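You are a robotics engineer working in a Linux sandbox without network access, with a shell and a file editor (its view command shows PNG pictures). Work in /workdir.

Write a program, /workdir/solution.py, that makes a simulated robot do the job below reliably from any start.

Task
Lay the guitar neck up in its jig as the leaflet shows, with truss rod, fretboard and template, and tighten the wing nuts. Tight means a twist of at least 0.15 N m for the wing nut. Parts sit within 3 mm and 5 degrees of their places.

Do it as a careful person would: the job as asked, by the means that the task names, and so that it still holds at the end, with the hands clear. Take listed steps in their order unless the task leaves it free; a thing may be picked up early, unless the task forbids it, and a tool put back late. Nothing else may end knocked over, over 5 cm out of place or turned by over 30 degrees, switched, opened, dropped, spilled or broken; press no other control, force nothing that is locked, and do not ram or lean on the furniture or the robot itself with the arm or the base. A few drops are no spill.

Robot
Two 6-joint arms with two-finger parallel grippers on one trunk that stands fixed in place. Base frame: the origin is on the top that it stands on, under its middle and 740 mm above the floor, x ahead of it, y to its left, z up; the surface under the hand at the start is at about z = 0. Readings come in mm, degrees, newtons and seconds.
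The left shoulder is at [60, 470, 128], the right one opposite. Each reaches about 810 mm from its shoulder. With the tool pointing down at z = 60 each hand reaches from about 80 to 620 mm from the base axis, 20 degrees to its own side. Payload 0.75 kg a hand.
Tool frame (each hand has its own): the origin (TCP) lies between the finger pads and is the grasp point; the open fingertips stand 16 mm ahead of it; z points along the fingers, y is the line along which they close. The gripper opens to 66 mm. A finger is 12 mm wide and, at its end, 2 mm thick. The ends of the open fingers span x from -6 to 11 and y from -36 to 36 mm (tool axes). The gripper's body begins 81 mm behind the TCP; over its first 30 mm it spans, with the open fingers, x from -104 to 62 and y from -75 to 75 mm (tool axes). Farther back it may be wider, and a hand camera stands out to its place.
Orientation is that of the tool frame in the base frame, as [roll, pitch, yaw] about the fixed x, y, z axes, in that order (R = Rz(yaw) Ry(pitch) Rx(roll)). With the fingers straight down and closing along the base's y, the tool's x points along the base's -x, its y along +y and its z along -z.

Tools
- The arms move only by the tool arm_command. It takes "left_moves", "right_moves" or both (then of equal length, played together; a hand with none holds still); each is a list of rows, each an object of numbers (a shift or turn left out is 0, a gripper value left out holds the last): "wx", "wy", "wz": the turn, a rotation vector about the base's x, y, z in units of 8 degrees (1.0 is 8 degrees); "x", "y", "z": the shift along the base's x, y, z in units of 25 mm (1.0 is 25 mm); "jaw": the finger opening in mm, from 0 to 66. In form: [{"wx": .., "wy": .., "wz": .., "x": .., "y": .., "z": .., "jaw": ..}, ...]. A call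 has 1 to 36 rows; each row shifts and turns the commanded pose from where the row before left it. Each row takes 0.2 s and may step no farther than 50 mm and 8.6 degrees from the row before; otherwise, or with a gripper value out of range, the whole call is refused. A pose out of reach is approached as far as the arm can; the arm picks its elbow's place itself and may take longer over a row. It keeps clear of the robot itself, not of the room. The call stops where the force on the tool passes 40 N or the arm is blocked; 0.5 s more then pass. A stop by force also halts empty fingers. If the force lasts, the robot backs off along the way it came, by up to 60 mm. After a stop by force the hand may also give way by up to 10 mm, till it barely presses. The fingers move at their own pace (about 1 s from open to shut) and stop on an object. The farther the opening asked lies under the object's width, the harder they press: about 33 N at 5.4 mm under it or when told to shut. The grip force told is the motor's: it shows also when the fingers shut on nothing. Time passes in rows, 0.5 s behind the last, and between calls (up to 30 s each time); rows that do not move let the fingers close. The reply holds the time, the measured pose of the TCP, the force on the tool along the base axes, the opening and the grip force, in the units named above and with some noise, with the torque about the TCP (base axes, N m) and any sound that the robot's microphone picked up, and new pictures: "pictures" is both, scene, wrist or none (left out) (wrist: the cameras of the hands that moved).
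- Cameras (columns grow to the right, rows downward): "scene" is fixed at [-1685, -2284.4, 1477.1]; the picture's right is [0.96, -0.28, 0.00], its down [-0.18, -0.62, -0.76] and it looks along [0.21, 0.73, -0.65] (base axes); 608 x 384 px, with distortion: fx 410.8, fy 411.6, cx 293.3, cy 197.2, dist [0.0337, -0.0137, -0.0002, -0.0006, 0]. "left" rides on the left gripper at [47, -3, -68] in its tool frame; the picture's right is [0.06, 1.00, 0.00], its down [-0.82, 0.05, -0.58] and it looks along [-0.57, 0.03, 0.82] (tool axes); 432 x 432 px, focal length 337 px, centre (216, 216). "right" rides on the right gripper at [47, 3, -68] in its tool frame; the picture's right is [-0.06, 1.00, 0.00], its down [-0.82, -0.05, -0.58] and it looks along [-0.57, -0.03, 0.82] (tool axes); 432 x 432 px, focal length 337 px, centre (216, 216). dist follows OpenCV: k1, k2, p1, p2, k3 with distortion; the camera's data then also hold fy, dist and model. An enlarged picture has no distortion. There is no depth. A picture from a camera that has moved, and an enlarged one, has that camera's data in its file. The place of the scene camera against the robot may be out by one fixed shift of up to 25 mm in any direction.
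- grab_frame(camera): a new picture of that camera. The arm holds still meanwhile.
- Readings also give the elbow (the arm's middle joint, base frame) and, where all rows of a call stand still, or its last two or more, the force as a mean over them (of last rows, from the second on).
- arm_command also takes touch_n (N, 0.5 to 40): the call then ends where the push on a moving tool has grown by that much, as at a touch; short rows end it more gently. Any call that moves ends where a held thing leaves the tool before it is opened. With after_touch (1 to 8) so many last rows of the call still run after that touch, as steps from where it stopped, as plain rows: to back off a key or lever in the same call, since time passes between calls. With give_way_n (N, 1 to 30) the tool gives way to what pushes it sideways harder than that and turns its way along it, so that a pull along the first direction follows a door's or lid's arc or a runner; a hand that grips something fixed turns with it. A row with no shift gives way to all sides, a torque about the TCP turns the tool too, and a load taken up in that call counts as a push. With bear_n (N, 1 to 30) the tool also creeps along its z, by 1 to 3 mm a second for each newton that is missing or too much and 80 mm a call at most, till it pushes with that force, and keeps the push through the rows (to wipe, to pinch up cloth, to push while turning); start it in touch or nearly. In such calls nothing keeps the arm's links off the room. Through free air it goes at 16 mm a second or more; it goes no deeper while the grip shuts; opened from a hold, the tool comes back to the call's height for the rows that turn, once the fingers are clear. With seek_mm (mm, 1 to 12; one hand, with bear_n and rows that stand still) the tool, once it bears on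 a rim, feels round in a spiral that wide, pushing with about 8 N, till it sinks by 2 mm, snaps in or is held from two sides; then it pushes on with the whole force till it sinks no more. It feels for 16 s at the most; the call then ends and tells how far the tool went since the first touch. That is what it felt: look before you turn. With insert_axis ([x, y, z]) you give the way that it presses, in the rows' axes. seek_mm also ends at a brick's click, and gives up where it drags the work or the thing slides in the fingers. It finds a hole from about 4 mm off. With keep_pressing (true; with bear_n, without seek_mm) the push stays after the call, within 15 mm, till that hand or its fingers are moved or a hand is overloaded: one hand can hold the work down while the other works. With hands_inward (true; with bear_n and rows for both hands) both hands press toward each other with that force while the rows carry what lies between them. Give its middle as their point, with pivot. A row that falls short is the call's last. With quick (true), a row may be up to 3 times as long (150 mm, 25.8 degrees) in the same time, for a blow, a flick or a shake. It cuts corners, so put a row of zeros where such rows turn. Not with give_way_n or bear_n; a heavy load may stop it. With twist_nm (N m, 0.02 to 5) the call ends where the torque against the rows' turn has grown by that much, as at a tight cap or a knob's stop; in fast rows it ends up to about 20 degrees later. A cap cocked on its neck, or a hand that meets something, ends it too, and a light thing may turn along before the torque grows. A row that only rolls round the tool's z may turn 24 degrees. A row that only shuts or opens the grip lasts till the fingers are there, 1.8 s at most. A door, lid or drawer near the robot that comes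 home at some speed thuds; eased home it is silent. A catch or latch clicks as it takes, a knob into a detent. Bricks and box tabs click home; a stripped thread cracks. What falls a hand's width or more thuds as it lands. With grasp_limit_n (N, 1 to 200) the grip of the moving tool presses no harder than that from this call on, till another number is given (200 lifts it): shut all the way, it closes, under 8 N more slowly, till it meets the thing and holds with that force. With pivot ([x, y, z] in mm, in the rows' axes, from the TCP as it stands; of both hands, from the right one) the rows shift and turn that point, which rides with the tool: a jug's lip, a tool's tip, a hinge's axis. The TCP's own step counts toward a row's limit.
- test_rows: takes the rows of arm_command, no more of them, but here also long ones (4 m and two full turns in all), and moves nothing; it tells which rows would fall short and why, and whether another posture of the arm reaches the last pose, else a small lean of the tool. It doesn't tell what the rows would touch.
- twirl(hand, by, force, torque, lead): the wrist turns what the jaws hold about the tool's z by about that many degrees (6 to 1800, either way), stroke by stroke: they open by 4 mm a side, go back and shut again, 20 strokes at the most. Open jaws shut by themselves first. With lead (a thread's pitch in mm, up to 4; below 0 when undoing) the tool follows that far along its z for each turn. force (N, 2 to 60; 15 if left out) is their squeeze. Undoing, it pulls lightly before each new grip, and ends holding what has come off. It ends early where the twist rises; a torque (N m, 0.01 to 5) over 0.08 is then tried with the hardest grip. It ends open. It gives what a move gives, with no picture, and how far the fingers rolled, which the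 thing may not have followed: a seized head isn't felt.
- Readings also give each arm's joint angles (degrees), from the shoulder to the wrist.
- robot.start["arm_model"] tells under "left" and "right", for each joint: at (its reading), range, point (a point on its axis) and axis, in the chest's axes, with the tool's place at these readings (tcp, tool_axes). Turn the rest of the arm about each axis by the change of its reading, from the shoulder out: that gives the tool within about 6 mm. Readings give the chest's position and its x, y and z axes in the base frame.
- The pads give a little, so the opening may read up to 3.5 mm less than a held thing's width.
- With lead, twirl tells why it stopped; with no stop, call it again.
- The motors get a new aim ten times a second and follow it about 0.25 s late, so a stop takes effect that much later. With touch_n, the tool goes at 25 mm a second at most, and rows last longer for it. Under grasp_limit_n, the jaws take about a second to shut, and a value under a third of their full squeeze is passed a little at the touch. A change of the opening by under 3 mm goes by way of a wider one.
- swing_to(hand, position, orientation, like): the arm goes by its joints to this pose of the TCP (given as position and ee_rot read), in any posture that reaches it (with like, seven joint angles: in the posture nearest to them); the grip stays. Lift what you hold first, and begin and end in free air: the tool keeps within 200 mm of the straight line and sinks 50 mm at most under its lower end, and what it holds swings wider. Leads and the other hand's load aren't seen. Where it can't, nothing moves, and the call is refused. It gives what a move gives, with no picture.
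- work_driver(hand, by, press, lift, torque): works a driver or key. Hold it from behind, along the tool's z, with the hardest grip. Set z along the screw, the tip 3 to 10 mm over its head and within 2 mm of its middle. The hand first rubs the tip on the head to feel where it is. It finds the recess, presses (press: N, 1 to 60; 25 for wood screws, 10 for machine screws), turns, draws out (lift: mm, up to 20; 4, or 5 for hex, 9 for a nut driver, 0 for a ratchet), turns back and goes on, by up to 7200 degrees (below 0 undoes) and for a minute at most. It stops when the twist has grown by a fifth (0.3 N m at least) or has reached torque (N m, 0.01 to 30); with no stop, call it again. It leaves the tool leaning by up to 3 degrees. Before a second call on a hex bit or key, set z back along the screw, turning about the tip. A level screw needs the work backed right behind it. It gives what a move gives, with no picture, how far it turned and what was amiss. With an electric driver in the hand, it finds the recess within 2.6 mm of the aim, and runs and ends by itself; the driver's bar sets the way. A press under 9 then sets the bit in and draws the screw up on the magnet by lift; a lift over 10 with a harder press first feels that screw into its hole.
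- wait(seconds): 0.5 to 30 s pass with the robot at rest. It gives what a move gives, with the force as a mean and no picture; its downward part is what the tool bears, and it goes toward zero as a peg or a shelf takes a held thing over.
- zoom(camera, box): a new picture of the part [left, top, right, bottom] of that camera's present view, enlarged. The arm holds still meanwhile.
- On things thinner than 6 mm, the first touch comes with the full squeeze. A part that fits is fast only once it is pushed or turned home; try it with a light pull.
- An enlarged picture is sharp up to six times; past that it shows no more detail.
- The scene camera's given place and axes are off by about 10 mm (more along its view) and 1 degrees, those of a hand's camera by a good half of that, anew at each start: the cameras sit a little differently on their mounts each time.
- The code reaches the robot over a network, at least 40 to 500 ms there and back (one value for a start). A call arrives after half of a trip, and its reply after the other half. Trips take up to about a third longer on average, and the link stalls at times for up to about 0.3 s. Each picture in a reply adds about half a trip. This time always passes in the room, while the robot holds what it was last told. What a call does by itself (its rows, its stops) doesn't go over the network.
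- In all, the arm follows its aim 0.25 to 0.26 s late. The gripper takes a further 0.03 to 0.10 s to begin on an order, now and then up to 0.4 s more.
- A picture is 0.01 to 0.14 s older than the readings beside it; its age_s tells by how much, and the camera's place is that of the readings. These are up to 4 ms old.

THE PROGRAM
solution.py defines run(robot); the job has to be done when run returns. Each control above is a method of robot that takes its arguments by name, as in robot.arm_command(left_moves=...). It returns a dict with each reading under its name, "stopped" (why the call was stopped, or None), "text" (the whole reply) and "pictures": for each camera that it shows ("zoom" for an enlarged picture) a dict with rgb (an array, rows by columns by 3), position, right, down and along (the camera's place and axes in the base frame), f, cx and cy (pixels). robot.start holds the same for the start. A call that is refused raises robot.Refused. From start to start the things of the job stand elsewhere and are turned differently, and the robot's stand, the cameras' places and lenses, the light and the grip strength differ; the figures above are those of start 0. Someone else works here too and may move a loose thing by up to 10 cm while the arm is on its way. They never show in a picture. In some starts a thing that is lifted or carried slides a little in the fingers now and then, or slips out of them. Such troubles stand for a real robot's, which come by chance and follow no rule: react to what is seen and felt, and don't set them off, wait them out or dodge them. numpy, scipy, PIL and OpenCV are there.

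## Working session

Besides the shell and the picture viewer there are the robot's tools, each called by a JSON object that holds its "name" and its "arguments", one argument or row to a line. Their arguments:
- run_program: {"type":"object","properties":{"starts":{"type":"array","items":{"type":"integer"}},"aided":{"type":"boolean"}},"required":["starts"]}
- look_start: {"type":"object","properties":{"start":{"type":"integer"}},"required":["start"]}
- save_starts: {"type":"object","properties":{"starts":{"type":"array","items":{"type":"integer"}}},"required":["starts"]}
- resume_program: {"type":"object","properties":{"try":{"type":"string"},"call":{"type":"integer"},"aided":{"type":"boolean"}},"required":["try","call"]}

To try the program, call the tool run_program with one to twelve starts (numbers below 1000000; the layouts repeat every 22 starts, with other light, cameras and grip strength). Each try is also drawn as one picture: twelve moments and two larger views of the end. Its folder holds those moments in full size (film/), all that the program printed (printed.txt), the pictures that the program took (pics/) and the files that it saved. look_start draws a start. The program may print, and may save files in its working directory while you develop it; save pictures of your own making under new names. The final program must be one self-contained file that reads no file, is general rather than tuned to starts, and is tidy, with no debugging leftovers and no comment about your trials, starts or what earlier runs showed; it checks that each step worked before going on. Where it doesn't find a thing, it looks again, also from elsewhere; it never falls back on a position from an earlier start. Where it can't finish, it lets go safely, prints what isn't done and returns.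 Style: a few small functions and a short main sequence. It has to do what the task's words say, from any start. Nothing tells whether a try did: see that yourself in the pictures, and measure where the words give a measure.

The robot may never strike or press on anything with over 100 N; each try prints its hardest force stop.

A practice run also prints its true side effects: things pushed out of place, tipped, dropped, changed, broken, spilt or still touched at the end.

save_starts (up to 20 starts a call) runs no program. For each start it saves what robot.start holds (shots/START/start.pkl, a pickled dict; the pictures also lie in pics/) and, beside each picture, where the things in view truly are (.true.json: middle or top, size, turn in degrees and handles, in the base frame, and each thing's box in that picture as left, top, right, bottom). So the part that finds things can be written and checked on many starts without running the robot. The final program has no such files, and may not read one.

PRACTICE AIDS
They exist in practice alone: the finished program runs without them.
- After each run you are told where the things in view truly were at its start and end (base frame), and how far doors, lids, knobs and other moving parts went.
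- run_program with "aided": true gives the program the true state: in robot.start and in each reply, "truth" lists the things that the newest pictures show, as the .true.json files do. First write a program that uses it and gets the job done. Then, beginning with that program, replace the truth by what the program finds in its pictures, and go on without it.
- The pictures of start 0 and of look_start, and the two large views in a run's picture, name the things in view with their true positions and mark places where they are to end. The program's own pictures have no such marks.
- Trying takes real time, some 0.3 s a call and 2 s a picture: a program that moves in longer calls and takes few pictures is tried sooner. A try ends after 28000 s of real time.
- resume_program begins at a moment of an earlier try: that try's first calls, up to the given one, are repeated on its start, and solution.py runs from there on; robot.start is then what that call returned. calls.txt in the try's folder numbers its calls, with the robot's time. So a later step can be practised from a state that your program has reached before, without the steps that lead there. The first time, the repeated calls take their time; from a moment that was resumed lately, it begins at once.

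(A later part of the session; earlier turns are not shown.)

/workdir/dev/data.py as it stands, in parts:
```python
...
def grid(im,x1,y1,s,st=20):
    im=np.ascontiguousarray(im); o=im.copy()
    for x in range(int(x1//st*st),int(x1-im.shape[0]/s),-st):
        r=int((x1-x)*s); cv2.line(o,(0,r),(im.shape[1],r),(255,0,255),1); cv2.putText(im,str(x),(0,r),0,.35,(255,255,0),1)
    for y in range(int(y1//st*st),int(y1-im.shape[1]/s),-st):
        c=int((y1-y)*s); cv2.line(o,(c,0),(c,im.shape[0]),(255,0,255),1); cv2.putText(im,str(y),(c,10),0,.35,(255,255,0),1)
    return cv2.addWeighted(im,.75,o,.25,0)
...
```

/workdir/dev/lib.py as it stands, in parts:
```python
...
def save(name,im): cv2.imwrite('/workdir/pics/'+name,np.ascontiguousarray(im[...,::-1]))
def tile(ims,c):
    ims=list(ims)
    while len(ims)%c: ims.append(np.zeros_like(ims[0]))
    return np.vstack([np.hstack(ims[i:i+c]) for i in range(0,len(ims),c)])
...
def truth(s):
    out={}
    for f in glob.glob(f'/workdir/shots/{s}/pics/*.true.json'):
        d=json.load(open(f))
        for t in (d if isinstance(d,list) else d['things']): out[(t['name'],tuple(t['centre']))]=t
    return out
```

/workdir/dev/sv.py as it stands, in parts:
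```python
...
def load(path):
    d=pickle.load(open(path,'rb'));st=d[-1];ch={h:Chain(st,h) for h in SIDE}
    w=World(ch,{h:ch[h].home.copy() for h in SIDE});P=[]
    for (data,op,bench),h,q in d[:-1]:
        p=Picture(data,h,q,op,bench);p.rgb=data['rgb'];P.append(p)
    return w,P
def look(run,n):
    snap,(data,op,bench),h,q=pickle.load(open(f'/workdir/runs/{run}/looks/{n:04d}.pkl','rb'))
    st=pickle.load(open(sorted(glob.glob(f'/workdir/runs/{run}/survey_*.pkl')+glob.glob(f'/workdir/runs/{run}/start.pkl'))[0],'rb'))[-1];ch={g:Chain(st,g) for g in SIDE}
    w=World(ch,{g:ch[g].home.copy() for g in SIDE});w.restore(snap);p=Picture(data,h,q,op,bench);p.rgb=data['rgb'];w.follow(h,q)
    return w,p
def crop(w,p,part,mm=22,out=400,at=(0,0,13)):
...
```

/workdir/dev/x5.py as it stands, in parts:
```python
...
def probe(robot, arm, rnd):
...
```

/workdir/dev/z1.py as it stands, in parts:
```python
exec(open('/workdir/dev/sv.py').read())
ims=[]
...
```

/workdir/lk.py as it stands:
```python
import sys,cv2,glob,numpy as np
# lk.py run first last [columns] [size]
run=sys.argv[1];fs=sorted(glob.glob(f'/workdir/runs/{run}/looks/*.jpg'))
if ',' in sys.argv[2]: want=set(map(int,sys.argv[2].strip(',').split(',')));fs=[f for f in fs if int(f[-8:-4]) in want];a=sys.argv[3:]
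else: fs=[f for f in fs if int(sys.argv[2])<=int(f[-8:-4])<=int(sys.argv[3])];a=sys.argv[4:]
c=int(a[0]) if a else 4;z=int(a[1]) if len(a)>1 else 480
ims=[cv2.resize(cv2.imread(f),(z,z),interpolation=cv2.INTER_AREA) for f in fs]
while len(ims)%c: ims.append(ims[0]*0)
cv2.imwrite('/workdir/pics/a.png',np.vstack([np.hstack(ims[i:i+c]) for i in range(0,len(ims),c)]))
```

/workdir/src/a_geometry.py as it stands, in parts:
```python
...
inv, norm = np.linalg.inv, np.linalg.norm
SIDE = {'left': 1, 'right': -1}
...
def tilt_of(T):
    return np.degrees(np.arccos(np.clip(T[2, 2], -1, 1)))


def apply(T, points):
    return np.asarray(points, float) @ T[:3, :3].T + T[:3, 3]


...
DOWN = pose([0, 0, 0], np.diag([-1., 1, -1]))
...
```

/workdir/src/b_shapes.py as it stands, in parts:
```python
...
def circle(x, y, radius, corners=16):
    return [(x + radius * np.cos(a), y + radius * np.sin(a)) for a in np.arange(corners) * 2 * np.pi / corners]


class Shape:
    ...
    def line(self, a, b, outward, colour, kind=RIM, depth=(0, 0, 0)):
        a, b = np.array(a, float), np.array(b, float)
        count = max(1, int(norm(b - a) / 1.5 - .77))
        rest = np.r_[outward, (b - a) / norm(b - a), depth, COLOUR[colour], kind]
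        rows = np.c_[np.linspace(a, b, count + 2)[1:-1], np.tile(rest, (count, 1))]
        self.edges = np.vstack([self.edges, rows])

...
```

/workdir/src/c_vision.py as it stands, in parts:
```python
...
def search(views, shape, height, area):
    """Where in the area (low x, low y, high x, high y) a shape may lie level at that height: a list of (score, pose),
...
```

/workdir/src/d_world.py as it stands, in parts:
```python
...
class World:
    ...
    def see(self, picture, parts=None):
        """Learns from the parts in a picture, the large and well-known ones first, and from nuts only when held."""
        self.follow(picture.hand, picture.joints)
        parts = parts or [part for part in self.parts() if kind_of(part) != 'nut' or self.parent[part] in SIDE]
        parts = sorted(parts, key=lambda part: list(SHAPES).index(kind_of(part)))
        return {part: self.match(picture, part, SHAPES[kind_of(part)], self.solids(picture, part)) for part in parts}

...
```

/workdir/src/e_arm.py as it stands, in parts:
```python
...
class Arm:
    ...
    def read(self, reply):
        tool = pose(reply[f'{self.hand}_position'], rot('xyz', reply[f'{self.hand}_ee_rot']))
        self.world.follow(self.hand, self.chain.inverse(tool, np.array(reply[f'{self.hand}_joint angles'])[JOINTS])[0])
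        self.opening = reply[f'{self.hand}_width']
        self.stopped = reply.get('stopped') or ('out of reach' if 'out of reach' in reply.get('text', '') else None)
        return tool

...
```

```bash
cd /workdir; awk -F'[][ ]' '$2>=36 && $2<=112' runs/015_start3/printed.txt | grep "TRUE\|lower\|look\|lift" | sed 's/jig:[0-9.]* //; s/ M \[.*\] w/ w/' | cut -c1-170; python3 lk.py 015_start3 41,51,60,72,84,96,98,99,108, 3 500; ls runs/015_start3/looks | grep jpg | tr '\n' ' '
```

```text
[36 130s] lift 45.0 tool [280.38 445.62  64.43] give [-6.03 -1.21 -8.06 -0.09  1.71 -0.02] F [-1.2, -1.8, -4.1] w 13.1
[40 136s] look left rod:1.00 board:0.55 nut 2:0.35 nut 2 in hand moved [ 0.87  0.04  0.48 -0.02 -1.03  3.2 ]
[40 136s]     TRUE nut 2 [413.0, 271.0, 107.0] yaw -92.0 tilt 1 z [97.0, 116.0] est (409.8,268.9,95.4 yaw 86.91 tilt 1.61)
[42 139s] look left rod:0.88 nut 2:0.55 nut 2 in hand moved [ 0.    0.   -0.15 -0.1  -0.82  0.14]
[42 139s]     TRUE nut 2 [413.0, 272.0, 87.0] yaw -89.0 tilt 1 z [77.0, 96.0] est (409.3,269.4,75.7 yaw 90.13 tilt 0.96)
[43 139s] look left nut 2:0.38 nut 2 in hand moved [-0.05 -0.01 -0.24  0.09 -0.69  0.25]
[43 139s]     TRUE nut 2 [413.0, 272.0, 87.0] yaw -89.0 tilt 1 z [77.0, 96.0] est (409.2,269.5,75.4 yaw 89.87 tilt 1.70)
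[47 148s] lower 6.5 tool [410.01 270.7   90.39] give [-0.65 -0.04  0.62 -0.01  0.13  0.16] F [0.7, 0.7, 5.0] w 12.8
[48 150s] lower 3.0 tool [410.32 270.5   90.19] give [-0.35 -0.24  3.42 -0.01  0.03  0.17] F [0.2, 0.6, 9.3] w 12.8
[49 152s] lift 28.0 tool [411.16 270.29 118.54] give [ -4.96  -0.02 -14.34   0.98   2.16  -0.34] F [-0.6, -0.1, -3.2] w 12.8
[50 152s] look left rod:1.00 board:1.00 nut 2:0.59 nut 2 in hand moved [ 0.16  0.37 -0.07 -0.25  1.46 -0.  ]
[50 152s]     TRUE nut 2 [414.0, 273.0, 110.0] yaw -90.0 tilt 2 z [101.0, 120.0] est (411.0,269.3,99.4 yaw 90.37 tilt 1.37)
[52 155s] look left rod:0.94 nut 2:0.26 nut 2 in hand moved [ 0.  0. -0.  0. -0.  0.]
[52 155s] relook left nut 2:0.21 nut 2 in hand moved [0. 0. 0. 0. 0. 0.]
[52 155s]     TRUE nut 2 [413.0, 275.0, 90.0] yaw -103.0 tilt 1 z [80.0, 99.0] est (409.8,270.7,78.6 yaw 90.12 tilt 0.15)
[53 155s] look left nut 2:0.28 nut 2 in hand moved [ 0.   -0.    0.   -0.   -0.01 -0.  ]
[53 155s] relook left nut 2:0.18 nut 2 in hand moved [0. 0. 0. 0. 0. 0.]
[53 155s]     TRUE nut 2 [413.0, 275.0, 89.0] yaw -103.0 tilt 1 z [80.0, 99.0] est (409.6,270.9,78.2 yaw 90.12 tilt 0.27)
[56 164s] lower 6.3 tool [410.64 270.01  90.35] give [-0.33 -0.32  0.62 -0.01 -0.1   0.05] F [2.1, 1.1, 4.8] w 12.4
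[57 165s] lower 3.0 tool [410.75 270.    90.24] give [-0.23 -0.32  3.52 -0.21 -0.31  0.06] F [3.2, 1.1, 11.2] w 12.4
[58 167s] lift 28.0 tool [410.3  269.84 118.47] give [ -6.18   0.18 -14.47   0.61   1.84   0.15] F [0.6, -0.6, -3.2] w 12.4
[59 167s] look left rod:1.00 board:1.00 nut 2:0.25 nut 2 in hand moved [ 0.01  0.   -0.01  0.   -0.    0.  ]
[59 167s] relook left nut 2:0.67 nut 2 in hand moved [-2.43  0.37  3.03 -1.86  8.01  3.55]
[59 167s]     TRUE nut 2 [413.0, 274.0, 110.0] yaw -103.0 tilt 2 z [101.0, 120.0] est (409.7,271.2,96.0 yaw 86.92 tilt 8.68)
[61 171s] look left rod:1.00 board:0.09 nut 2:0.51 nut 2 in hand moved [-0.2   0.07  0.17 -0.98  0.07  0.66]
[61 171s]     TRUE nut 2 [413.0, 269.0, 94.0] yaw -100.0 tilt 7 z [82.0, 105.0] est (410.1,269.1,78.9 yaw 89.72 tilt 1.51)
[62 171s] look left nut 2:0.28 nut 2 in hand moved [0. 0. 0. 0. 0. 0.]
[62 171s] relook left nut 2:0.53 nut 2 in hand moved [-0.85  0.21  0.95 -0.24  0.15  0.41]
[62 171s]     TRUE nut 2 [413.0, 269.0, 93.0] yaw -100.0 tilt 7 z [82.0, 104.0] est (409.6,270.0,77.8 yaw 89.34 tilt 1.84)
[68 184s] lower 6.6 tool [411.8  262.46  92.77] give [-0.55 -0.68 -0.41 -0.23  0.1  -0.02] F [0.7, -0.2, 2.3] w 12.4
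[69 186s] lower 3.0 tool [411.41 262.56  89.69] give [-0.93 -0.59 -0.51 -0.24  0.2  -0.01] F [0.0, 0.4, 2.0] w 12.4
[70 188s] lift 28.0 tool [410.63 263.18 118.19] give [ -6.14   1.47 -14.15   0.98   1.68   0.26] F [0.5, 0.5, -2.8] w 12.4
[71 188s] look left rod:1.00 board:0.73 nut 2:0.43 nut 2 in hand moved [ 0.18 -0.03 -0.03 -0.27  0.69  0.23]
[71 188s]     TRUE nut 2 [414.0, 268.0, 111.0] yaw -99.0 tilt 8 z [100.0, 122.0] est (410.4,268.6,95.7 yaw 89.93 tilt 1.02)
[73 191s] look left rod:0.95 board:0.06 nut 2:0.70 nut 2 in hand moved [ 0.23 -0.11 -0.32 -0.02  0.46 -0.13]
[73 191s]     TRUE nut 2 [413.0, 271.0, 94.0] yaw -98.0 tilt 9 z [83.0, 106.0] est (410.4,271.6,79.0 yaw 90.22 tilt 0.51)
[74 191s] look left nut 2:0.43 nut 2 in hand moved [ 0.16 -0.04 -0.29 -0.05  0.32 -0.01]
[74 191s]     TRUE nut 2 [413.0, 271.0, 94.0] yaw -99.0 tilt 9 z [82.0, 106.0] est (410.3,271.6,78.8 yaw 90.25 tilt 0.77)
[80 204s] lower 6.2 tool [411.88 264.88  92.21] give [-0.24 -0.74 -0.5  -0.01 -0.05 -0.03] F [0.3, -0.3, 2.2] w 12.4
[81 205s] lower 3.0 tool [411.69 264.98  89.62] give [-0.43 -0.65 -0.1  -0.11 -0.06 -0.03] F [2.7, -1.7, 6.0] w 12.4
[82 207s] lift 28.0 tool [412.73 263.85 117.5 ] give [ -4.27  -0.2  -14.78   1.07   1.86   0.37] F [0.6, -0.5, -3.6] w 12.4
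[83 207s] look left rod:1.00 board:0.73 nut 2:0.41 nut 2 in hand moved [ 0.07  0.   -0.03 -0.03  0.31 -0.17]
[83 207s]     TRUE nut 2 [416.0, 269.0, 110.0] yaw -98.0 tilt 9 z [99.0, 122.0] est (412.5,269.3,95.6 yaw 90.47 tilt 0.49)
[85 210s] look left rod:1.00 board:0.49 nut 2:0.38 nut 2 in hand moved [-0.22  0.05  0.33 -0.06 -0.12  0.07]
[85 210s]     TRUE nut 2 [414.0, 268.0, 92.0] yaw -99.0 tilt 10 z [80.0, 104.0] est (411.2,268.2,76.9 yaw 90.21 tilt 0.34)
[86 210s] look left nut 2:0.52 nut 2 in hand moved [-0.34  0.12  0.47 -0.11 -0.15  0.12]
[86 210s]     TRUE nut 2 [414.0, 268.0, 92.0] yaw -99.0 tilt 10 z [80.0, 104.0] est (410.9,268.9,76.1 yaw 90.14 tilt 0.63)
[92 222s] lower 5.9 tool [412.31 260.6   93.83] give [-0.51 -1.02  0.34 -0.18 -0.01 -0.13] F [1.3, -0.3, 1.9] w 12.4
[93 224s] lower 3.0 tool [412.32 260.29  90.75] give [-0.49 -1.34  0.24 -0.29  0.08 -0.12] F [0.3, -0.9, 2.2] w 12.4
[94 226s] lift 28.0 tool [412.85 259.66 119.44] give [ -4.68   0.25 -14.05   1.18   1.87   0.37] F [0.4, 0.2, -3.3] w 12.4
[95 226s] look left rod:1.00 board:0.65 nut 2:0.46 nut 2 in hand moved [ 0.23 -0.05 -0.15  0.01 -0.25 -0.03]
[95 226s]     TRUE nut 2 [416.0, 265.0, 112.0] yaw -99.0 tilt 9 z [100.0, 124.0] est (412.5,265.8,96.5 yaw 90.25 tilt 0.39)
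[97 229s] look left rod:1.00 board:0.63 nut 2:0.53 nut 2 in hand moved [ 0.09 -0.05 -0.18  0.03  0.14  0.  ]
[97 229s]     TRUE nut 2 [417.0, 269.0, 94.0] yaw -98.0 tilt 9 z [82.0, 106.0] est (414.0,269.7,78.8 yaw 90.40 tilt 0.35)
[98 229s] look left nut 2:0.51 nut 2 in hand moved [ 0.07 -0.01 -0.24 -0.07  0.18  0.05]
[98 229s]     TRUE nut 2 [417.0, 269.0, 94.0] yaw -98.0 tilt 9 z [82.0, 106.0] est (413.7,269.9,78.5 yaw 90.35 tilt 0.43)
[104 242s] lower 6.2 tool [414.87 262.34  92.75] give [-0.16 -0.71 -0.14 -0.02  0.13  0.  ] F [1.0, 0.2, 1.7] w 12.4
[105 243s] lower 3.0 tool [414.68 262.24  89.47] give [-0.34 -0.82 -0.44 -0.12  0.12  0.  ] F [1.3, -1.5, 5.2] w 12.4
[106 245s] lift 28.0 tool [415.14 261.32 118.23] give [ -4.82  -0.06 -13.96   1.     1.65   0.14] F [-0.6, -1.0, -3.7] w 12.4
[107 248s] lift 45.0 tool [415.15 261.87 163.83] give [ -3.83   0.27 -14.38   1.07   1.59   0.  ] F [0.3, -0.2, -3.5] w 12.4
[110 252s] look left nut 2:0.28 nut 2 in hand moved [ 0.01 -0.   -0.02 -0.   -0.01 -0.  ]
[110 252s] relook left nut 2:0.21 nut 2 in hand moved [0. 0. 0. 0. 0. 0.]
[110 252s]     TRUE nut 2 [280.0, 448.0, 55.0] yaw 176.0 tilt 10 z [43.0, 67.0] est (277.6,447.6,40.4 yaw 4.90 tilt 0.04)
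[112 257s] lower 12.8 tool [273.99 445.65  18.58] give [-0.19 -0.41 -0.03 -0.08 -0.02  0.2 ] F [-1.0, 1.0, 7.2] w 12.4
0025.jpg 0027.jpg 0029.jpg 0040.jpg 0042.jpg 0043.jpg 0050.jpg 0052.jpg 0053.jpg 0059.jpg 0061.jpg 0062.jpg 0071.jpg 0073.jpg 0074.jpg 0083.jpg 0085.jpg 0086.jpg 0095.jpg 0097.jpg 0098.jpg 0110.jpg 0116.jpg 0118.jpg 0120.jpg 0126.jpg 0128.jpg 0130.jpg 0133.jpg 0134.jpg 0146.jpg 0149.jpg 0151.jpg 0153.jpg 0162.jpg 0164.jpg 0174.jpg 0176.jpg 0186.jpg 0188.jpg 0198.jpg 0200.jpg 0210.jpg 0213.jpg 
```

```bash
cd /workdir; cat > dev/z2.py <<'E'
exec(open('/workdir/dev/sv.py').read())
ims=[]
for run,nut,ns in (('015_start3','nut 2',(43,53,59,62,74,86,98,110)),('015_start9','nut 2',None),('015_start5','nut 0',None)):
    if ns is None: ns=[int(l[1:].split()[0]) for l in open(f'/workdir/runs/{run}/printed.txt') if ' look left' in l and nut+':' in l][2::3][:6]
    for n in ns:
        w,p=look(run,n); w.see(p); im=crop(w,p,nut,24,320,(0,0,10)); cv2.putText(im,f'{run[4:]} {n}',(3,14),0,.5,(255,255,0),1); ims.append(im)
save('a.png',tile(ims,5))
E
OMP_NUM_THREADS=1 python3 dev/z2.py; for s in 5 7 9; do grep "TRUE nut\|lower\|lift" runs/015_start$s/printed.txt | awk -F'[][ ]' -v m=$([ $s = 5 ] && echo 150 || echo 100) '$2<=m' | sed 's/ M \[.*\] w/ w/; s/give \[.*\] F/F/' | awk '!/TRUE/ || (c++%3==2)' | cut -c1-150; echo; done
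```

```text
[29 76s] lower 21.3 tool [246.51 413.66  19.01] F [2.0, 0.0, 1.3] w 33.9
[31 79s] lift 45.0 tool [249.26 413.12  66.89] F [-0.8, -0.2, -2.9] w 13.1
[35 85s]     TRUE nut 0 [413.0, 269.0, 107.0] yaw -90.0 tilt 1 z [98.0, 116.0] est (412.8,265.7,97.7 yaw 89.53 tilt 2.95)
[42 95s] lower 5.6 tool [413.69 268.11  88.05] F [1.4, 0.3, 3.3] w 13.1
[43 96s] lower 3.0 tool [414.   268.13  86.65] F [1.6, 0.1, 6.5] w 13.1
[44 98s] lift 28.0 tool [414.84 268.85 115.48] F [-0.4, 0.0, -4.3] w 13.1
[45 98s]     TRUE nut 0 [415.0, 271.0, 107.0] yaw -89.0 tilt 4 z [97.0, 117.0] est (414.9,266.9,97.9 yaw 90.42 tilt 0.72)
[54 112s] lower 6.5 tool [414.68 268.06  88.15] F [0.4, 0.0, 1.6] w 13.1
[55 113s] lower 3.0 tool [414.29 267.99  86.35] F [0.3, 0.5, 7.2] w 13.1
[56 115s] lift 28.0 tool [415.34 267.6  116.17] F [0.5, -0.1, -4.0] w 13.1
[57 115s]     TRUE nut 0 [415.0, 270.0, 108.0] yaw -89.0 tilt 5 z [97.0, 118.0] est (415.6,265.3,99.2 yaw 90.20 tilt 0.47)
[66 128s] lower 7.3 tool [413.63 268.28  87.21] F [1.5, 0.5, 1.7] w 13.1
[67 129s] lower 3.0 tool [414.25 268.21  86.01] F [-0.1, 0.4, 6.4] w 13.1
[68 131s] lift 28.0 tool [415.92 267.54 114.56] F [1.0, -0.5, -3.3] w 13.1
[69 131s]     TRUE nut 0 [416.0, 270.0, 106.0] yaw -89.0 tilt 4 z [96.0, 117.0] est (416.0,265.0,98.2 yaw 90.41 tilt 0.78)
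[78 144s] lower 6.3 tool [413.77 266.35  90.77] F [1.8, 0.7, 11.0] w 13.1
[80 153s] lower 3.0 tool [414.11 265.7   90.29] F [-0.2, 1.4, 12.8] w 13.1
[81 155s] lift 28.0 tool [414.8  265.32 119.92] F [0.6, 1.1, -3.6] w 13.1
[82 155s]     TRUE nut 0 [415.0, 267.0, 112.0] yaw -88.0 tilt 2 z [102.0, 122.0] est (415.0,262.3,104.3 yaw 90.66 tilt 0.63)
[87 162s] lower 6.5 tool [413.94 267.54  90.27] F [-0.3, 2.8, 11.1] w 13.1
[89 171s] lower 3.0 tool [415.78 264.59  88.75] F [-1.4, 1.0, 10.7] w 13.1
[90 173s] lift 28.0 tool [416.93 263.59 118.01] F [1.3, -0.5, -4.1] w 13.1
[91 173s]     TRUE nut 0 [417.0, 264.0, 111.0] yaw -85.0 tilt 5 z [100.0, 121.0] est (417.4,259.3,103.3 yaw 92.12 tilt 1.29)
[100 186s] lower 7.8 tool [414.22 269.07  84.09] F [1.5, 0.4, 6.1] w 13.0
[101 187s] lower 3.0 tool [414.22 269.07  83.99] F [1.2, 0.9, 11.8] w 13.0
[102 189s] lift 28.0 tool [415.76 268.51 112.64] F [0.8, -0.1, -3.1] w 13.0
[103 189s]     TRUE nut 0 [415.0, 269.0, 105.0] yaw -84.0 tilt 0 z [95.0, 114.0] est (415.5,264.1,98.2 yaw 92.16 tilt 1.29)
[110 199s] lower 6.5 tool [412.7  268.    89.96] F [0.4, 0.5, 10.6] w 12.9
[112 208s] lower 3.0 tool [414.22 268.95  84.78] F [2.4, 0.5, 10.3] w 12.5
[113 210s] lift 28.0 tool [414.67 268.39 113.1 ] F [0.3, -0.3, -4.5] w 12.5
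[114 210s]     TRUE nut 0 [415.0, 269.0, 104.0] yaw -72.0 tilt 0 z [95.0, 113.0] est (414.7,264.5,97.3 yaw 90.75 tilt 0.26)
[123 224s] lower 6.8 tool [414.38 268.13  88.2 ] F [1.9, 0.9, 7.6] w 12.4
[124 225s] lower 3.0 tool [414.29 268.05  88.1 ] F [-0.7, 1.7, 12.8] w 12.4
[125 227s] lift 28.0 tool [415.27 267.55 115.53] F [-0.2, 0.0, -3.0] w 12.4
[126 227s]     TRUE nut 0 [415.0, 269.0, 104.0] yaw -73.0 tilt 0 z [95.0, 113.0] est (414.9,264.3,97.8 yaw 89.83 tilt 0.33)
[131 233s] lower 6.7 tool [416.07 272.63  92.76] F [0.9, 0.9, 12.5] w 12.3
[146 246s] lower 3.0 tool [416.8  271.8   92.43] F [-1.7, 1.8, 13.2] w 12.3
[147 248s] lift 28.0 tool [417.47 271.51 121.39] F [0.6, 0.6, -3.5] w 12.3
[148 249s] lift 45.0 tool [418.19 270.52 167.59] F [-0.4, 0.0, -3.2] w 12.3

[29 77s]     TRUE nut 0 [314.0, 472.0, 9.0] yaw -160.0 tilt 0 z [0.0, 18.0] est (319.8,474.2,0.0 yaw 21.79 tilt 0.00)
[31 81s] lower 21.0 tool [320.08 473.47  18.67] F [1.1, 1.2, 2.0] w 34.0
[33 84s] lift 45.0 tool [321.56 473.81  65.66] F [-0.4, 0.3, -3.9] w 13.4
[40 92s]     TRUE nut 0 [413.0, 271.0, 86.0] yaw -90.0 tilt 2 z [77.0, 96.0] est (419.7,272.1,77.9 yaw 90.04 tilt 1.43)
[46 103s] lower 6.0 tool [419.54 273.73  87.7 ] F [-0.2, 0.0, 1.5] w 13.4
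[47 104s] lower 3.0 tool [419.97 273.35  85.5 ] F [1.6, 0.4, 3.8] w 13.4
[48 106s] lift 28.0 tool [422.19 271.86 113.04] F [3.4, -2.0, 1.5] w 0.0
[49 108s] lift 45.0 tool [423.53 272.29 161.77] F [0.2, -0.3, -3.5] w 0.0
[58 123s] lower 23.8 tool [220.67 118.7   19.37] F [1.2, -0.9, 2.4] w 66.0
[60 127s] lift 45.0 tool [220.21 119.77  59.29] F [1.4, -0.8, -8.6] w 51.5
[76 152s] lower 8.3 tool [374.36  40.09  42.59] F [0.9, -0.8, -1.4] w 51.5
[77 153s] lower 6.2 tool [374.72  39.58  37.25] F [-1.5, 1.8, 1.3] w 51.5
[79 156s] lift 45.0 tool [375.47  38.04  84.79] F [-0.6, -1.1, -3.6] w 66.1
[91 172s] lower 6.8 tool [ 567.55 -276.63   28.79] F [1.5, 0.5, 0.9] w 66.0
[93 176s] lift 45.0 tool [ 566.03 -276.58   68.58] F [0.0, 0.8, -3.6] w 52.2

[32 112s] lower 20.2 tool [358.89 340.55  21.65] F [0.2, -0.2, 2.4] w 33.9
[34 116s] lift 45.0 tool [359.17 339.27  67.45] F [0.5, -0.1, -4.3] w 12.4
[38 122s]     TRUE nut 2 [413.0, 171.0, 107.0] yaw -106.0 tilt 4 z [98.0, 117.0] est (414.5,168.6,100.6 yaw 75.53 tilt 1.49)
[47 137s] lower 6.6 tool [416.09 165.42  91.31] F [0.2, 1.2, 0.9] w 12.4
[48 139s] lower 3.0 tool [416.58 165.13  88.91] F [0.8, 0.9, 5.2] w 12.4
[49 141s] lift 28.0 tool [418.82 163.2  116.02] F [1.2, -0.3, -3.0] w 12.4
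[50 141s]     TRUE nut 2 [417.0, 168.0, 103.0] yaw -92.0 tilt 1 z [94.0, 112.0] est (418.2,165.9,94.5 yaw 89.42 tilt 1.66)
[55 148s] lower 5.6 tool [415.73 164.48  93.91] F [0.7, 0.5, 3.0] w 12.4
[56 150s] lower 3.0 tool [416.33 164.79  90.82] F [2.3, 0.3, 2.5] w 12.4
[57 152s] lift 28.0 tool [417.08 164.76 118.27] F [0.9, 0.4, -4.0] w 12.4
[58 152s]     TRUE nut 2 [414.0, 170.0, 105.0] yaw -92.0 tilt 0 z [96.0, 114.0] est (415.9,168.6,95.8 yaw 89.93 tilt 1.72)
[66 165s] lower 6.8 tool [417.17 163.77  94.71] F [0.7, 1.2, 3.0] w 12.4
[67 166s] lower 3.0 tool [416.57 163.87  90.91] F [0.1, 0.0, 1.8] w 12.4
[68 168s] lift 28.0 tool [416.85 163.41 119.05] F [0.1, -1.0, -3.0] w 12.4
[69 168s]     TRUE nut 2 [414.0, 169.0, 106.0] yaw -92.0 tilt 3 z [96.0, 116.0] est (416.1,168.1,96.6 yaw 89.45 tilt 0.35)
[78 183s] lower 6.8 tool [417.34 163.35  94.71] F [0.6, 0.1, 5.3] w 12.4
[79 184s] lower 3.0 tool [416.64 163.66  89.79] F [-1.2, 2.8, 6.4] w 12.4
[80 186s] lift 28.0 tool [418.62 162.51 115.7 ] F [0.4, -0.2, -2.7] w 12.0
[81 186s]     TRUE nut 2 [416.0, 169.0, 103.0] yaw -91.0 tilt 0 z [94.0, 112.0] est (417.8,167.2,93.8 yaw 89.66 tilt 1.45)
[86 194s] lower 6.1 tool [414.52 166.26  95.39] F [1.8, 0.6, 8.6] w 12.0
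[88 203s] lower 3.0 tool [414.31 166.08  95.3 ] F [-2.0, 1.3, 9.3] w 11.9
[89 205s] lift 28.0 tool [414.78 165.62 121.41] F [0.8, -0.6, -3.2] w 11.9
[90 205s]     TRUE nut 2 [412.0, 171.0, 108.0] yaw -91.0 tilt 2 z [99.0, 118.0] est (413.8,169.7,99.0 yaw 89.56 tilt 0.80)
[95 213s] lower 6.4 tool [415.13 165.84  95.28] F [0.8, 0.3, 8.5] w 11.9
[97 222s] lower 3.0 tool [416.71 164.25  90.18] F [3.6, -2.3, 4.2] w 12.2
[98 224s] lift 28.0 tool [417.58 163.1  117.41] F [0.2, -0.5, -3.7] w 3.0
[99 226s] lift 45.0 tool [419.34 161.44 160.34] F [-0.3, -1.6, -3.0] w 3.0
```

View /workdir/pics/a.png

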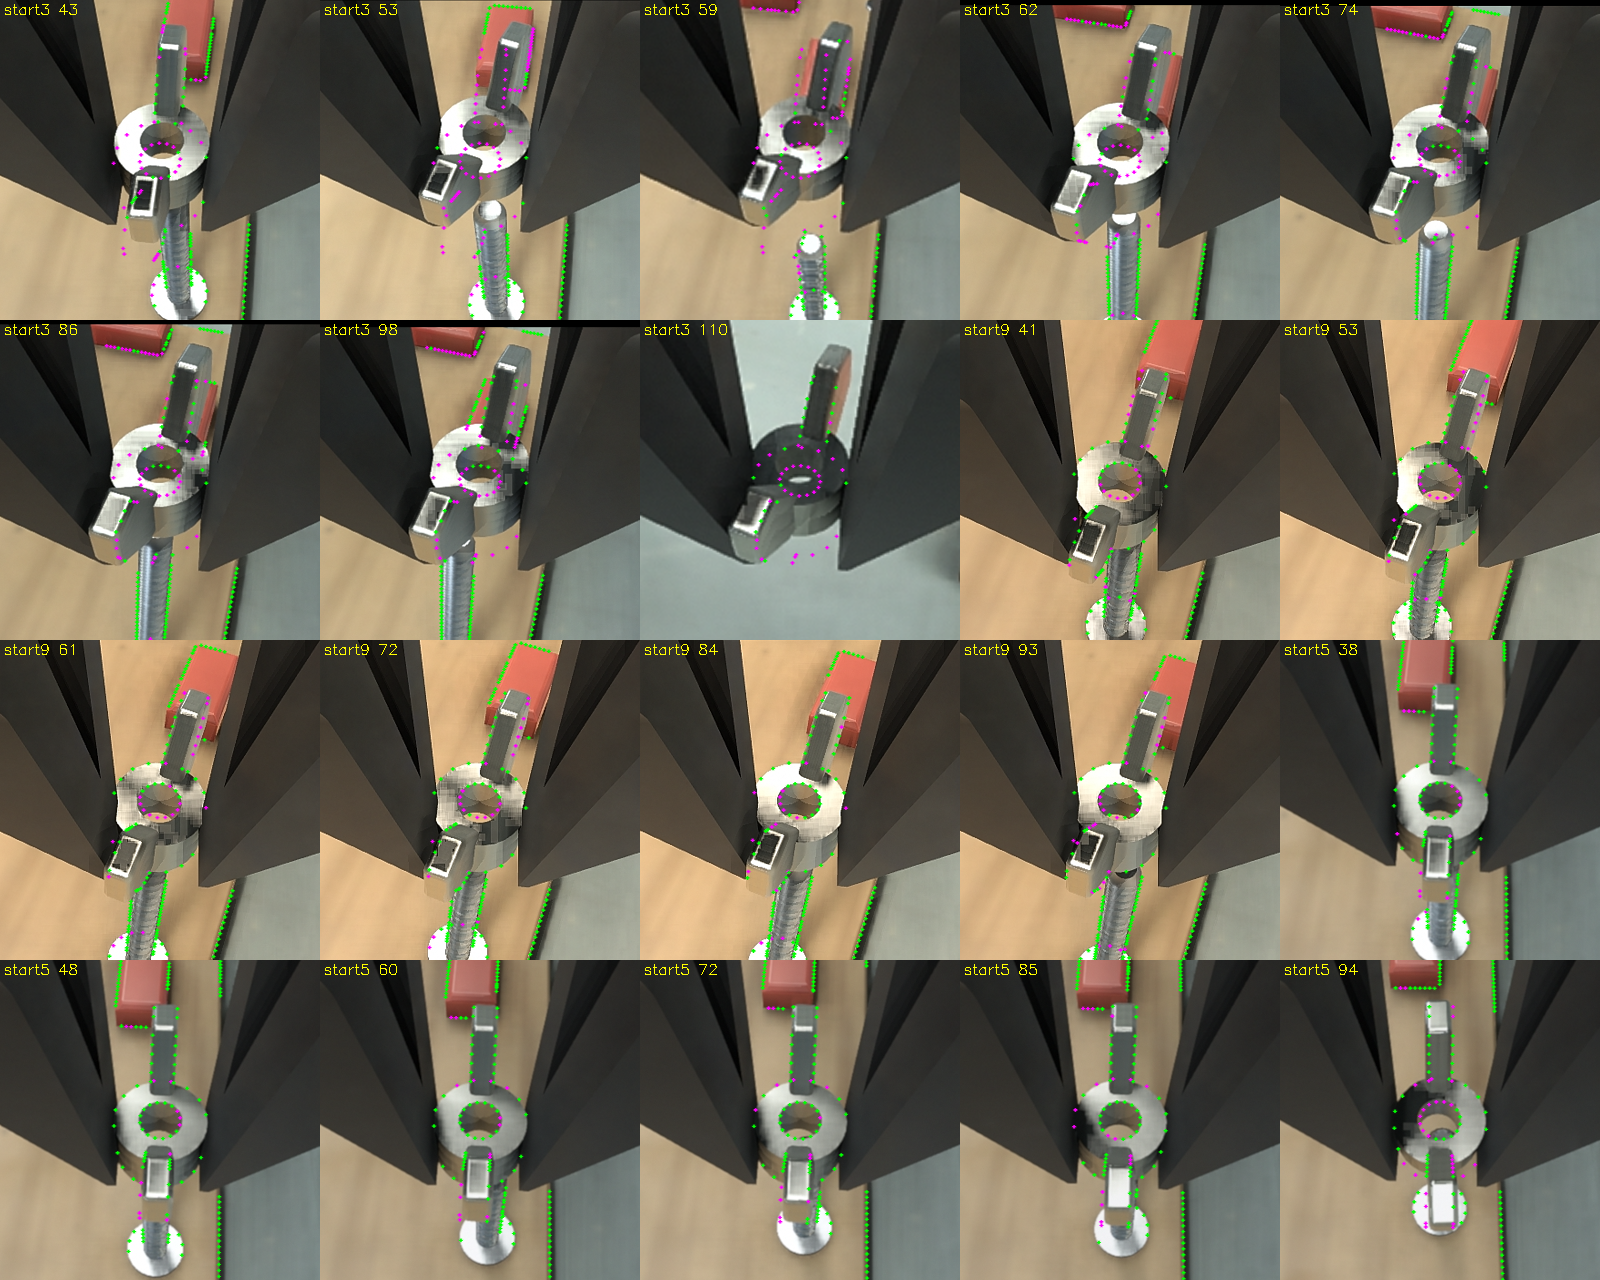

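```bash
cd /workdir; grep -h "found at" runs/01[1-5]*/printed.txt | sort -k5,5 | cut -c1-100; cat > dev/z3.py <<'E'
exec(open('/workdir/dev/lib.py').read())
import re,collections
D=[];why=collections.Counter()
for f in glob.glob('/workdir/runs/015*/probe.pkl'):
    for hand,Ts,r in pickle.load(open(f,'rb')):
        t=r if isinstance(r,str) else r['text']
        m=re.search(r'\(row (\d+): (.*?); short by ([\d.]+)',t)
        why[m[2] if m else t[:60]]+=1
        if m: D.append((hand,Ts,int(m[1]),m[2],float(m[3])))
        elif 'every row' in t: D.append((hand,Ts,99,'ok',0))
print(why);pickle.dump(D,open('/workdir/dev/probe.pkl','wb'))
for w in why: print(w,np.bincount([min(d[2],36) for d in D if d[3]==w]))
st=pickle.load(open('/workdir/shots/0/start.pkl','rb'));print(st['arm_model']['left'])
E
python3 dev/z3.py
```

```text
[111 202s] found at bar 0 [ 0.68  0.11 -0.86  0.56  0.37  0.14]
[115 230s] found at bar 0 [ 1.09 -0.02 -0.93  0.33  0.52  0.09]
[291 530s] found at bar 1 [-0.1  -0.35  0.46  0.22  0.94  0.18]
[318 575s] found at bar 0 [-0.13 -0.26 -0.22 -0.02 -0.53 -0.06]
[208 378s] found at board [ 0.61  0.17 -0.25 -0.1  -0.02  0.18]
[217 421s] found at board [ 1.01  0.06 -0.1  -0.    0.04  0.28]
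[82 156s] found at board [-0.39  0.34 -0.18 -0.05 -0.13 -0.02]
[86 177s] found at board [ 0.09  0.37  0.27 -0.1  -0.03 -0.18]
[132 291s] found at neck [-0.81 -0.06 -0.32 -0.02  0.05 -0.14]
[146 317s] found at neck [ 0.43 -0.2   0.72 -0.15  0.07  0.1 ]
[186 309s] found at neck [-0.28 -0.21  0.37  0.09 -0.19 -0.07]
[50 110s] found at neck [-0.01  0.22  0.23  0.03 -0.08 -0.14]
[51 105s] found at neck [-0.02 -0.09  0.95 -0.06 -0.02 -0.01]
[54 123s] found at neck [ 0.19 -0.41  0.53  0.14 -0.1  -0.07]
[54 131s] found at neck [-0.57  0.39 -0.34  0.01 -0.21 -0.09]
[82 160s] found at neck [-0.01 -0.12  0.35  0.41  0.25  0.23]
[131 248s] found at pin 0 [0.07 0.   0.01 0.01 0.04 0.  ]
[133 262s] found at pin 0 [-0.3  -0.04 -2.47 -0.04 -0.14 -0.  ]
[159 295s] found at pin 1 [-0.17 -0.01  0.31 -0.17  0.06  0.  ]
[163 317s] found at pin 1 [-0.53 -0.21 -0.27  0.19 -0.13 -0.  ]
[81 162s] found at rod [-0.32  0.42  0.38 -0.14 -0.28  0.19]
[85 181s] found at rod [-0.33  0.38  0.01 -0.12 -0.24  0.18]
[236 430s] found at template [ 0.23  0.09 -0.43  0.09  0.2   0.02]
Counter({"the arm would meet the robot's body": 446, 'every row is in reach': 103, 'joint 6 at its end (1 is at the shoulder)': 39, 'the arm would meet the other arm': 5, 'joint 2 at its end (1 is at the shoulder)': 5, "the arm can't take that pose from this posture": 2})
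every row is in reach []
joint 6 at its end (1 is at the shoulder) [ 0  0 36  0  0  0  0  0  0  0  0  0  0  1  0  0  0  0  0  1  0  0  0  0  0  0  0  0  0  0  0  0  0  1]
the arm would meet the robot's body [ 0  0  0  0  0  0  1  0  1  0  0  6 13 18 22 27 44 46 48 41 22 17 13 17 14 13  7  8  8 12 11 12 22  3]
the arm would meet the other arm [0 0 5]
the arm can't take that pose from this posture [0 0 0 0 0 0 0 0 0 0 0 0 0 0 0 0 0 0 0 0 0 0 0 0 0 0 0 0 0 0 0 0 2]
joint 2 at its end (1 is at the shoulder) [0 0 5]
{'at': [50.83, 12.02, 0.0, 66.7, 0.05, 102.47, 50.46], 'range': [[-175.0, 175.0], [-104.0, 70.0], [0.0, 0.0], [2.0, 178.0], [-175.0, 175.0], [-105.0, 126.0], [-175.0, 175.0]], 'point': [[60.0, 470.0, -48.0], [60.0, 470.0, 0.0], [60.0, 470.0, 0.0], [136.2, 376.4, 281.1], [260.1, 224.3, 320.2], [322.1, 148.3, 339.7], [320.6, 149.9, 235.0]], 'axis': [[0.0, 0.0, -1.0], [0.7753, 0.6316, 0.0], [0.0, 0.0, 0.0], [0.7753, 0.6316, 0.0], [-0.6194, 0.7603, -0.1956], [0.7754, 0.6315, -0.0009], [0.0138, -0.0156, 0.9998]], 'slides': [False, False, False, False, False, False, False], 'tcp': [319.4, 151.4, 140.0], 'tool_axes': [[-0.9999, 0.0057, 0.0131], [0.0059, 0.9999, 0.0156], [-0.013, 0.0156, -0.9998]]}
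```

```bash
cd /workdir; cat > dev/z4.py <<'E'
exec(open('/workdir/dev/lib.py').read())
import matplotlib; matplotlib.use('Agg'); import matplotlib.pyplot as plt
D=pickle.load(open('/workdir/dev/probe.pkl','rb'))
fig,ax=plt.subplots(2,3,figsize=(18,11))
for hand,Ts,k,why,s in D:
    if why not in("the arm would meet the robot's body",'ok'): continue
    sh=np.array([60,470*SIDE[hand]]);T=Ts[min(k,len(Ts))-1];radial=abs(norm(Ts[-1][:2,3]-sh)-60)<3 and abs(norm(Ts[1][:2,3]-sh)-270)<.01
    z=round(T[2,3]);col={19:0,60:1,150:2}[z]
    if radial:
        P=apply(inv(T),[(*sh,zz) for zz in (z+95,)])[0]
        az=np.degrees(np.arctan2(*(T[:2,3]-sh)[::-1]))*SIDE[hand]
        ax[0,col].scatter(P[0],P[1],c=[az],vmin=-100,vmax=100,cmap='jet',marker='x' if why=='ok' else 'o' if tilt_of(T@DOWN)<1 else '^');ax[0,col].set_title(f'base axis in tool frame z={z}');ax[0,col].axis('equal');ax[0,col].grid(True)
    else:
        ax[1,col].scatter(T[0,3],T[1,3]*SIDE[hand],c='g' if why=='ok' else 'r');ax[1,col].grid(True)
plt.tight_layout();plt.savefig('/workdir/pics/a.png',dpi=80)
E
python3 dev/z4.py
```

```text
Traceback (most recent call last):
  File "/workdir/dev/z4.py", line 2, in <module>
    import matplotlib; matplotlib.use('Agg'); import matplotlib.pyplot as plt
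    ^^^^^^^^^^^^^^^^^
ModuleNotFoundError: No module named 'matplotlib'
```

```bash
cd /workdir; cat dev/plot.py; cat > dev/z4.py <<'E'
exec(open('/workdir/dev/lib.py').read())
D=pickle.load(open('/workdir/dev/probe.pkl','rb'))
ims=[np.full((520,520,3),255,np.uint8) for _ in range(6)]
for im in ims:
    for v in range(-250,251,50):
        cv2.line(im,(260+v,0),(260+v,520),(220,220,220) if v else (0,0,0),1);cv2.line(im,(0,260+v),(520,260+v),(220,220,220) if v else (0,0,0),1)
for hand,Ts,k,why,s in D:
    if why not in("the arm would meet the robot's body",'ok'): continue
    sh=np.array([60,470*SIDE[hand]]);T=Ts[min(k,len(Ts))-1];radial=abs(norm(Ts[1][:2,3]-sh)-270)<.01
    z=round(T[2,3]);col={19:0,60:1,150:2}[z]
    if radial:
        P=apply(inv(T),[(*sh,zz) for zz in (z+95,)])[0]
        az=np.degrees(np.arctan2(*(T[:2,3]-sh)[::-1]))*SIDE[hand]
        c=tuple(int(v) for v in cv2.applyColorMap(np.uint8([[(az+100)*1.27]]),cv2.COLORMAP_JET)[0,0]);u=(int(260+P[0]),int(260-P[1]))
        if why=='ok': cv2.drawMarker(ims[col],u,c,cv2.MARKER_TILTED_CROSS,6)
        else: cv2.circle(ims[col],u,4,c,-1 if tilt_of(T@DOWN)<1 else 1)
    else:
        cv2.circle(ims[3+col],(int(260+T[0,3]),int(360-T[1,3]*SIDE[hand])),4,(0,200,0) if why=='ok' else (0,0,255),-1)
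cv2.imwrite('/workdir/pics/a.png',tile(ims,3))
E
python3 dev/z4.py
```

```text
import numpy as np,cv2
COL=[(255,0,0),(0,150,0),(0,0,255),(200,120,0),(160,0,160),(0,150,150)]
def panel(series,title='',w=800,h=170,xy=False):
    im=np.full((h,w,3),255,np.uint8);S=[s if xy else (np.arange(len(s)),np.array(s)) for s in series]
    X=np.concatenate([s[0] for s in S]);Y=np.concatenate([s[1] for s in S]);x0,x1,y0,y1=X.min(),X.max()+1e-9,Y.min(),Y.max()+1e-9
    f=lambda x,y:(int(45+(x-x0)/(x1-x0)*(w-55)),int(h-14-(y-y0)/(y1-y0)*(h-24)))
    for y in np.linspace(y0,y1,5): cv2.line(im,f(x0,y),f(x1,y),(225,225,225));cv2.putText(im,f'{y:.2f}',(0,f(x0,y)[1]+3),0,.35,(0,0,0))
    for x in np.linspace(x0,x1,6): cv2.putText(im,f'{x:.1f}',(f(x,y0)[0]-20,h-2),0,.35,(0,0,0))
    for (x,y),c in zip(S,COL):
        P=[f(a,b) for a,b in zip(x,y)]
        for p in P: cv2.circle(im,p,2,c,-1)
        if not xy: cv2.polylines(im,[np.int32(P)],False,c)
    cv2.putText(im,title,(50,12),0,.45,(0,0,0));return im
def show(panels,cols=2,name='a.png'):
    while len(panels)%cols: panels.append(np.full_like(panels[0],255))
    cv2.imwrite('/workdir/pics/'+name,np.vstack([np.hstack(panels[i:i+cols]) for i in range(0,len(panels),cols)])[...,::-1])
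```

View /workdir/pics/a.png

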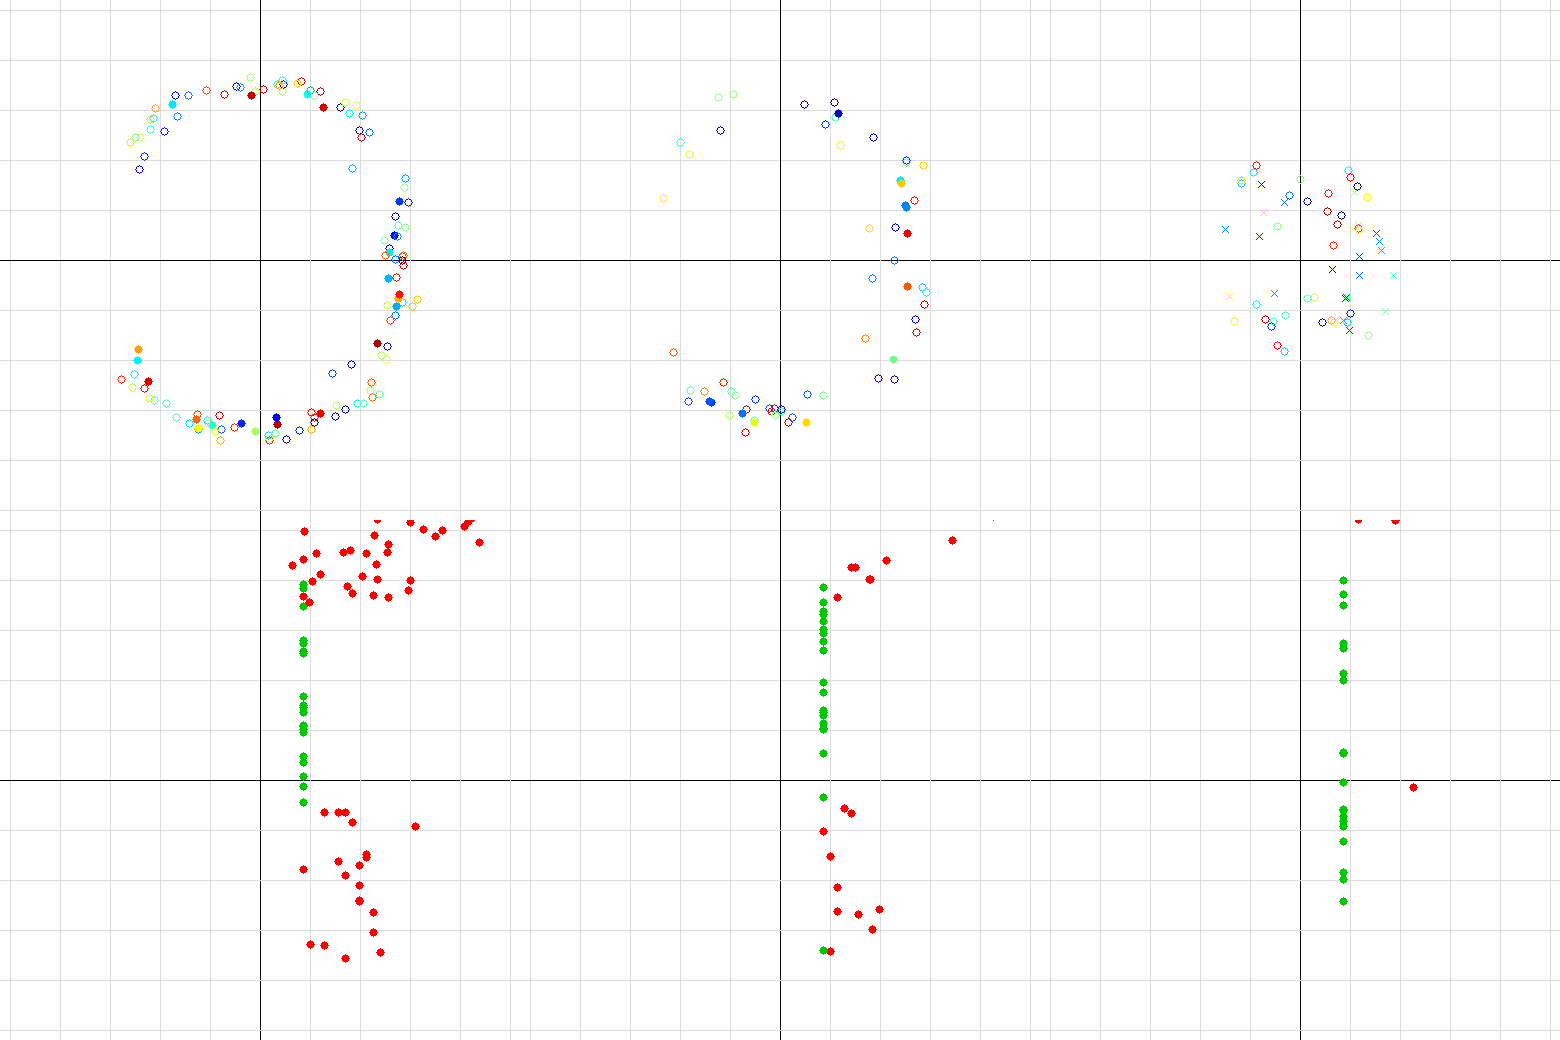

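```bash
cd /workdir; cat tab.py | head -20; ls shots | tr '\n' ' '; cat > dev/z5.py <<'E'
exec(open('/workdir/dev/lib.py').read())
for s in range(22):
    T={}
    for k in glob.glob('/workdir/shots/*'):
        if int(k.split('/')[-1])%22==s: T.update(truth(int(k.split('/')[-1])))
    out=[]
    for (n,c),t in T.items():
        if n.startswith('wing'):
            d=np.array(c[:2])-[60,470];a=(t['yaw']-np.degrees(np.arctan2(d[1],d[0]))+90)%180-90
            out.append(f'({c[0]:.0f},{c[1]:.0f}) r{norm(d):.0f} a{a:.0f}')
    print(s,'  '.join(out))
E
python3 dev/z5.py
```

```text
import json,sys,pickle
from collections import defaultdict
T=defaultdict(list)
import glob,os
for s in sorted(int(os.path.basename(p)) for p in glob.glob('shots/*')):
    d=json.load(open(f'shots/{s}/pics/000_scene.true.json'))
    seen=defaultdict(int)
    for t in d['things']:
        seen[t['name']]+=1
        T[t['name']+str(seen[t['name']])].append((s,t['centre'],t['size'],t['yaw'],{k:v for k,v in t.items() if k not in('name','centre','size','yaw','tilt','foot_top_z','box')}))
for k,v in T.items():
    print(k)
    print('  '+' | '.join(f"{s}:{int(c[0])},{int(c[1])},{int(c[2])} y{int(y)}"+(f" {e}" if e else '') for s,c,z,y,e in v))
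    print('  sizes',set(tuple(z) for s,c,z,y,e in v))
0 1 10 11 12 13 14 15 16 17 18 19 2 20 21 22 23 3 4 44 5 6 7 8 9 0 
1 (326,581) r288 a34  (501,562) r450 a-29  (436,588) r394 a-16
2 
3 
4 
5 
6 
7 
8 
9 (357,337) r325 a11  (481,437) r422 a-56  (301,410) r248 a32  (341,455) r281 a36
10 
11 
12 (429,450) r370 a4
13 
14 
15 
16 
17 (608,231) r598 a88
18 
19 
20 
21 
```

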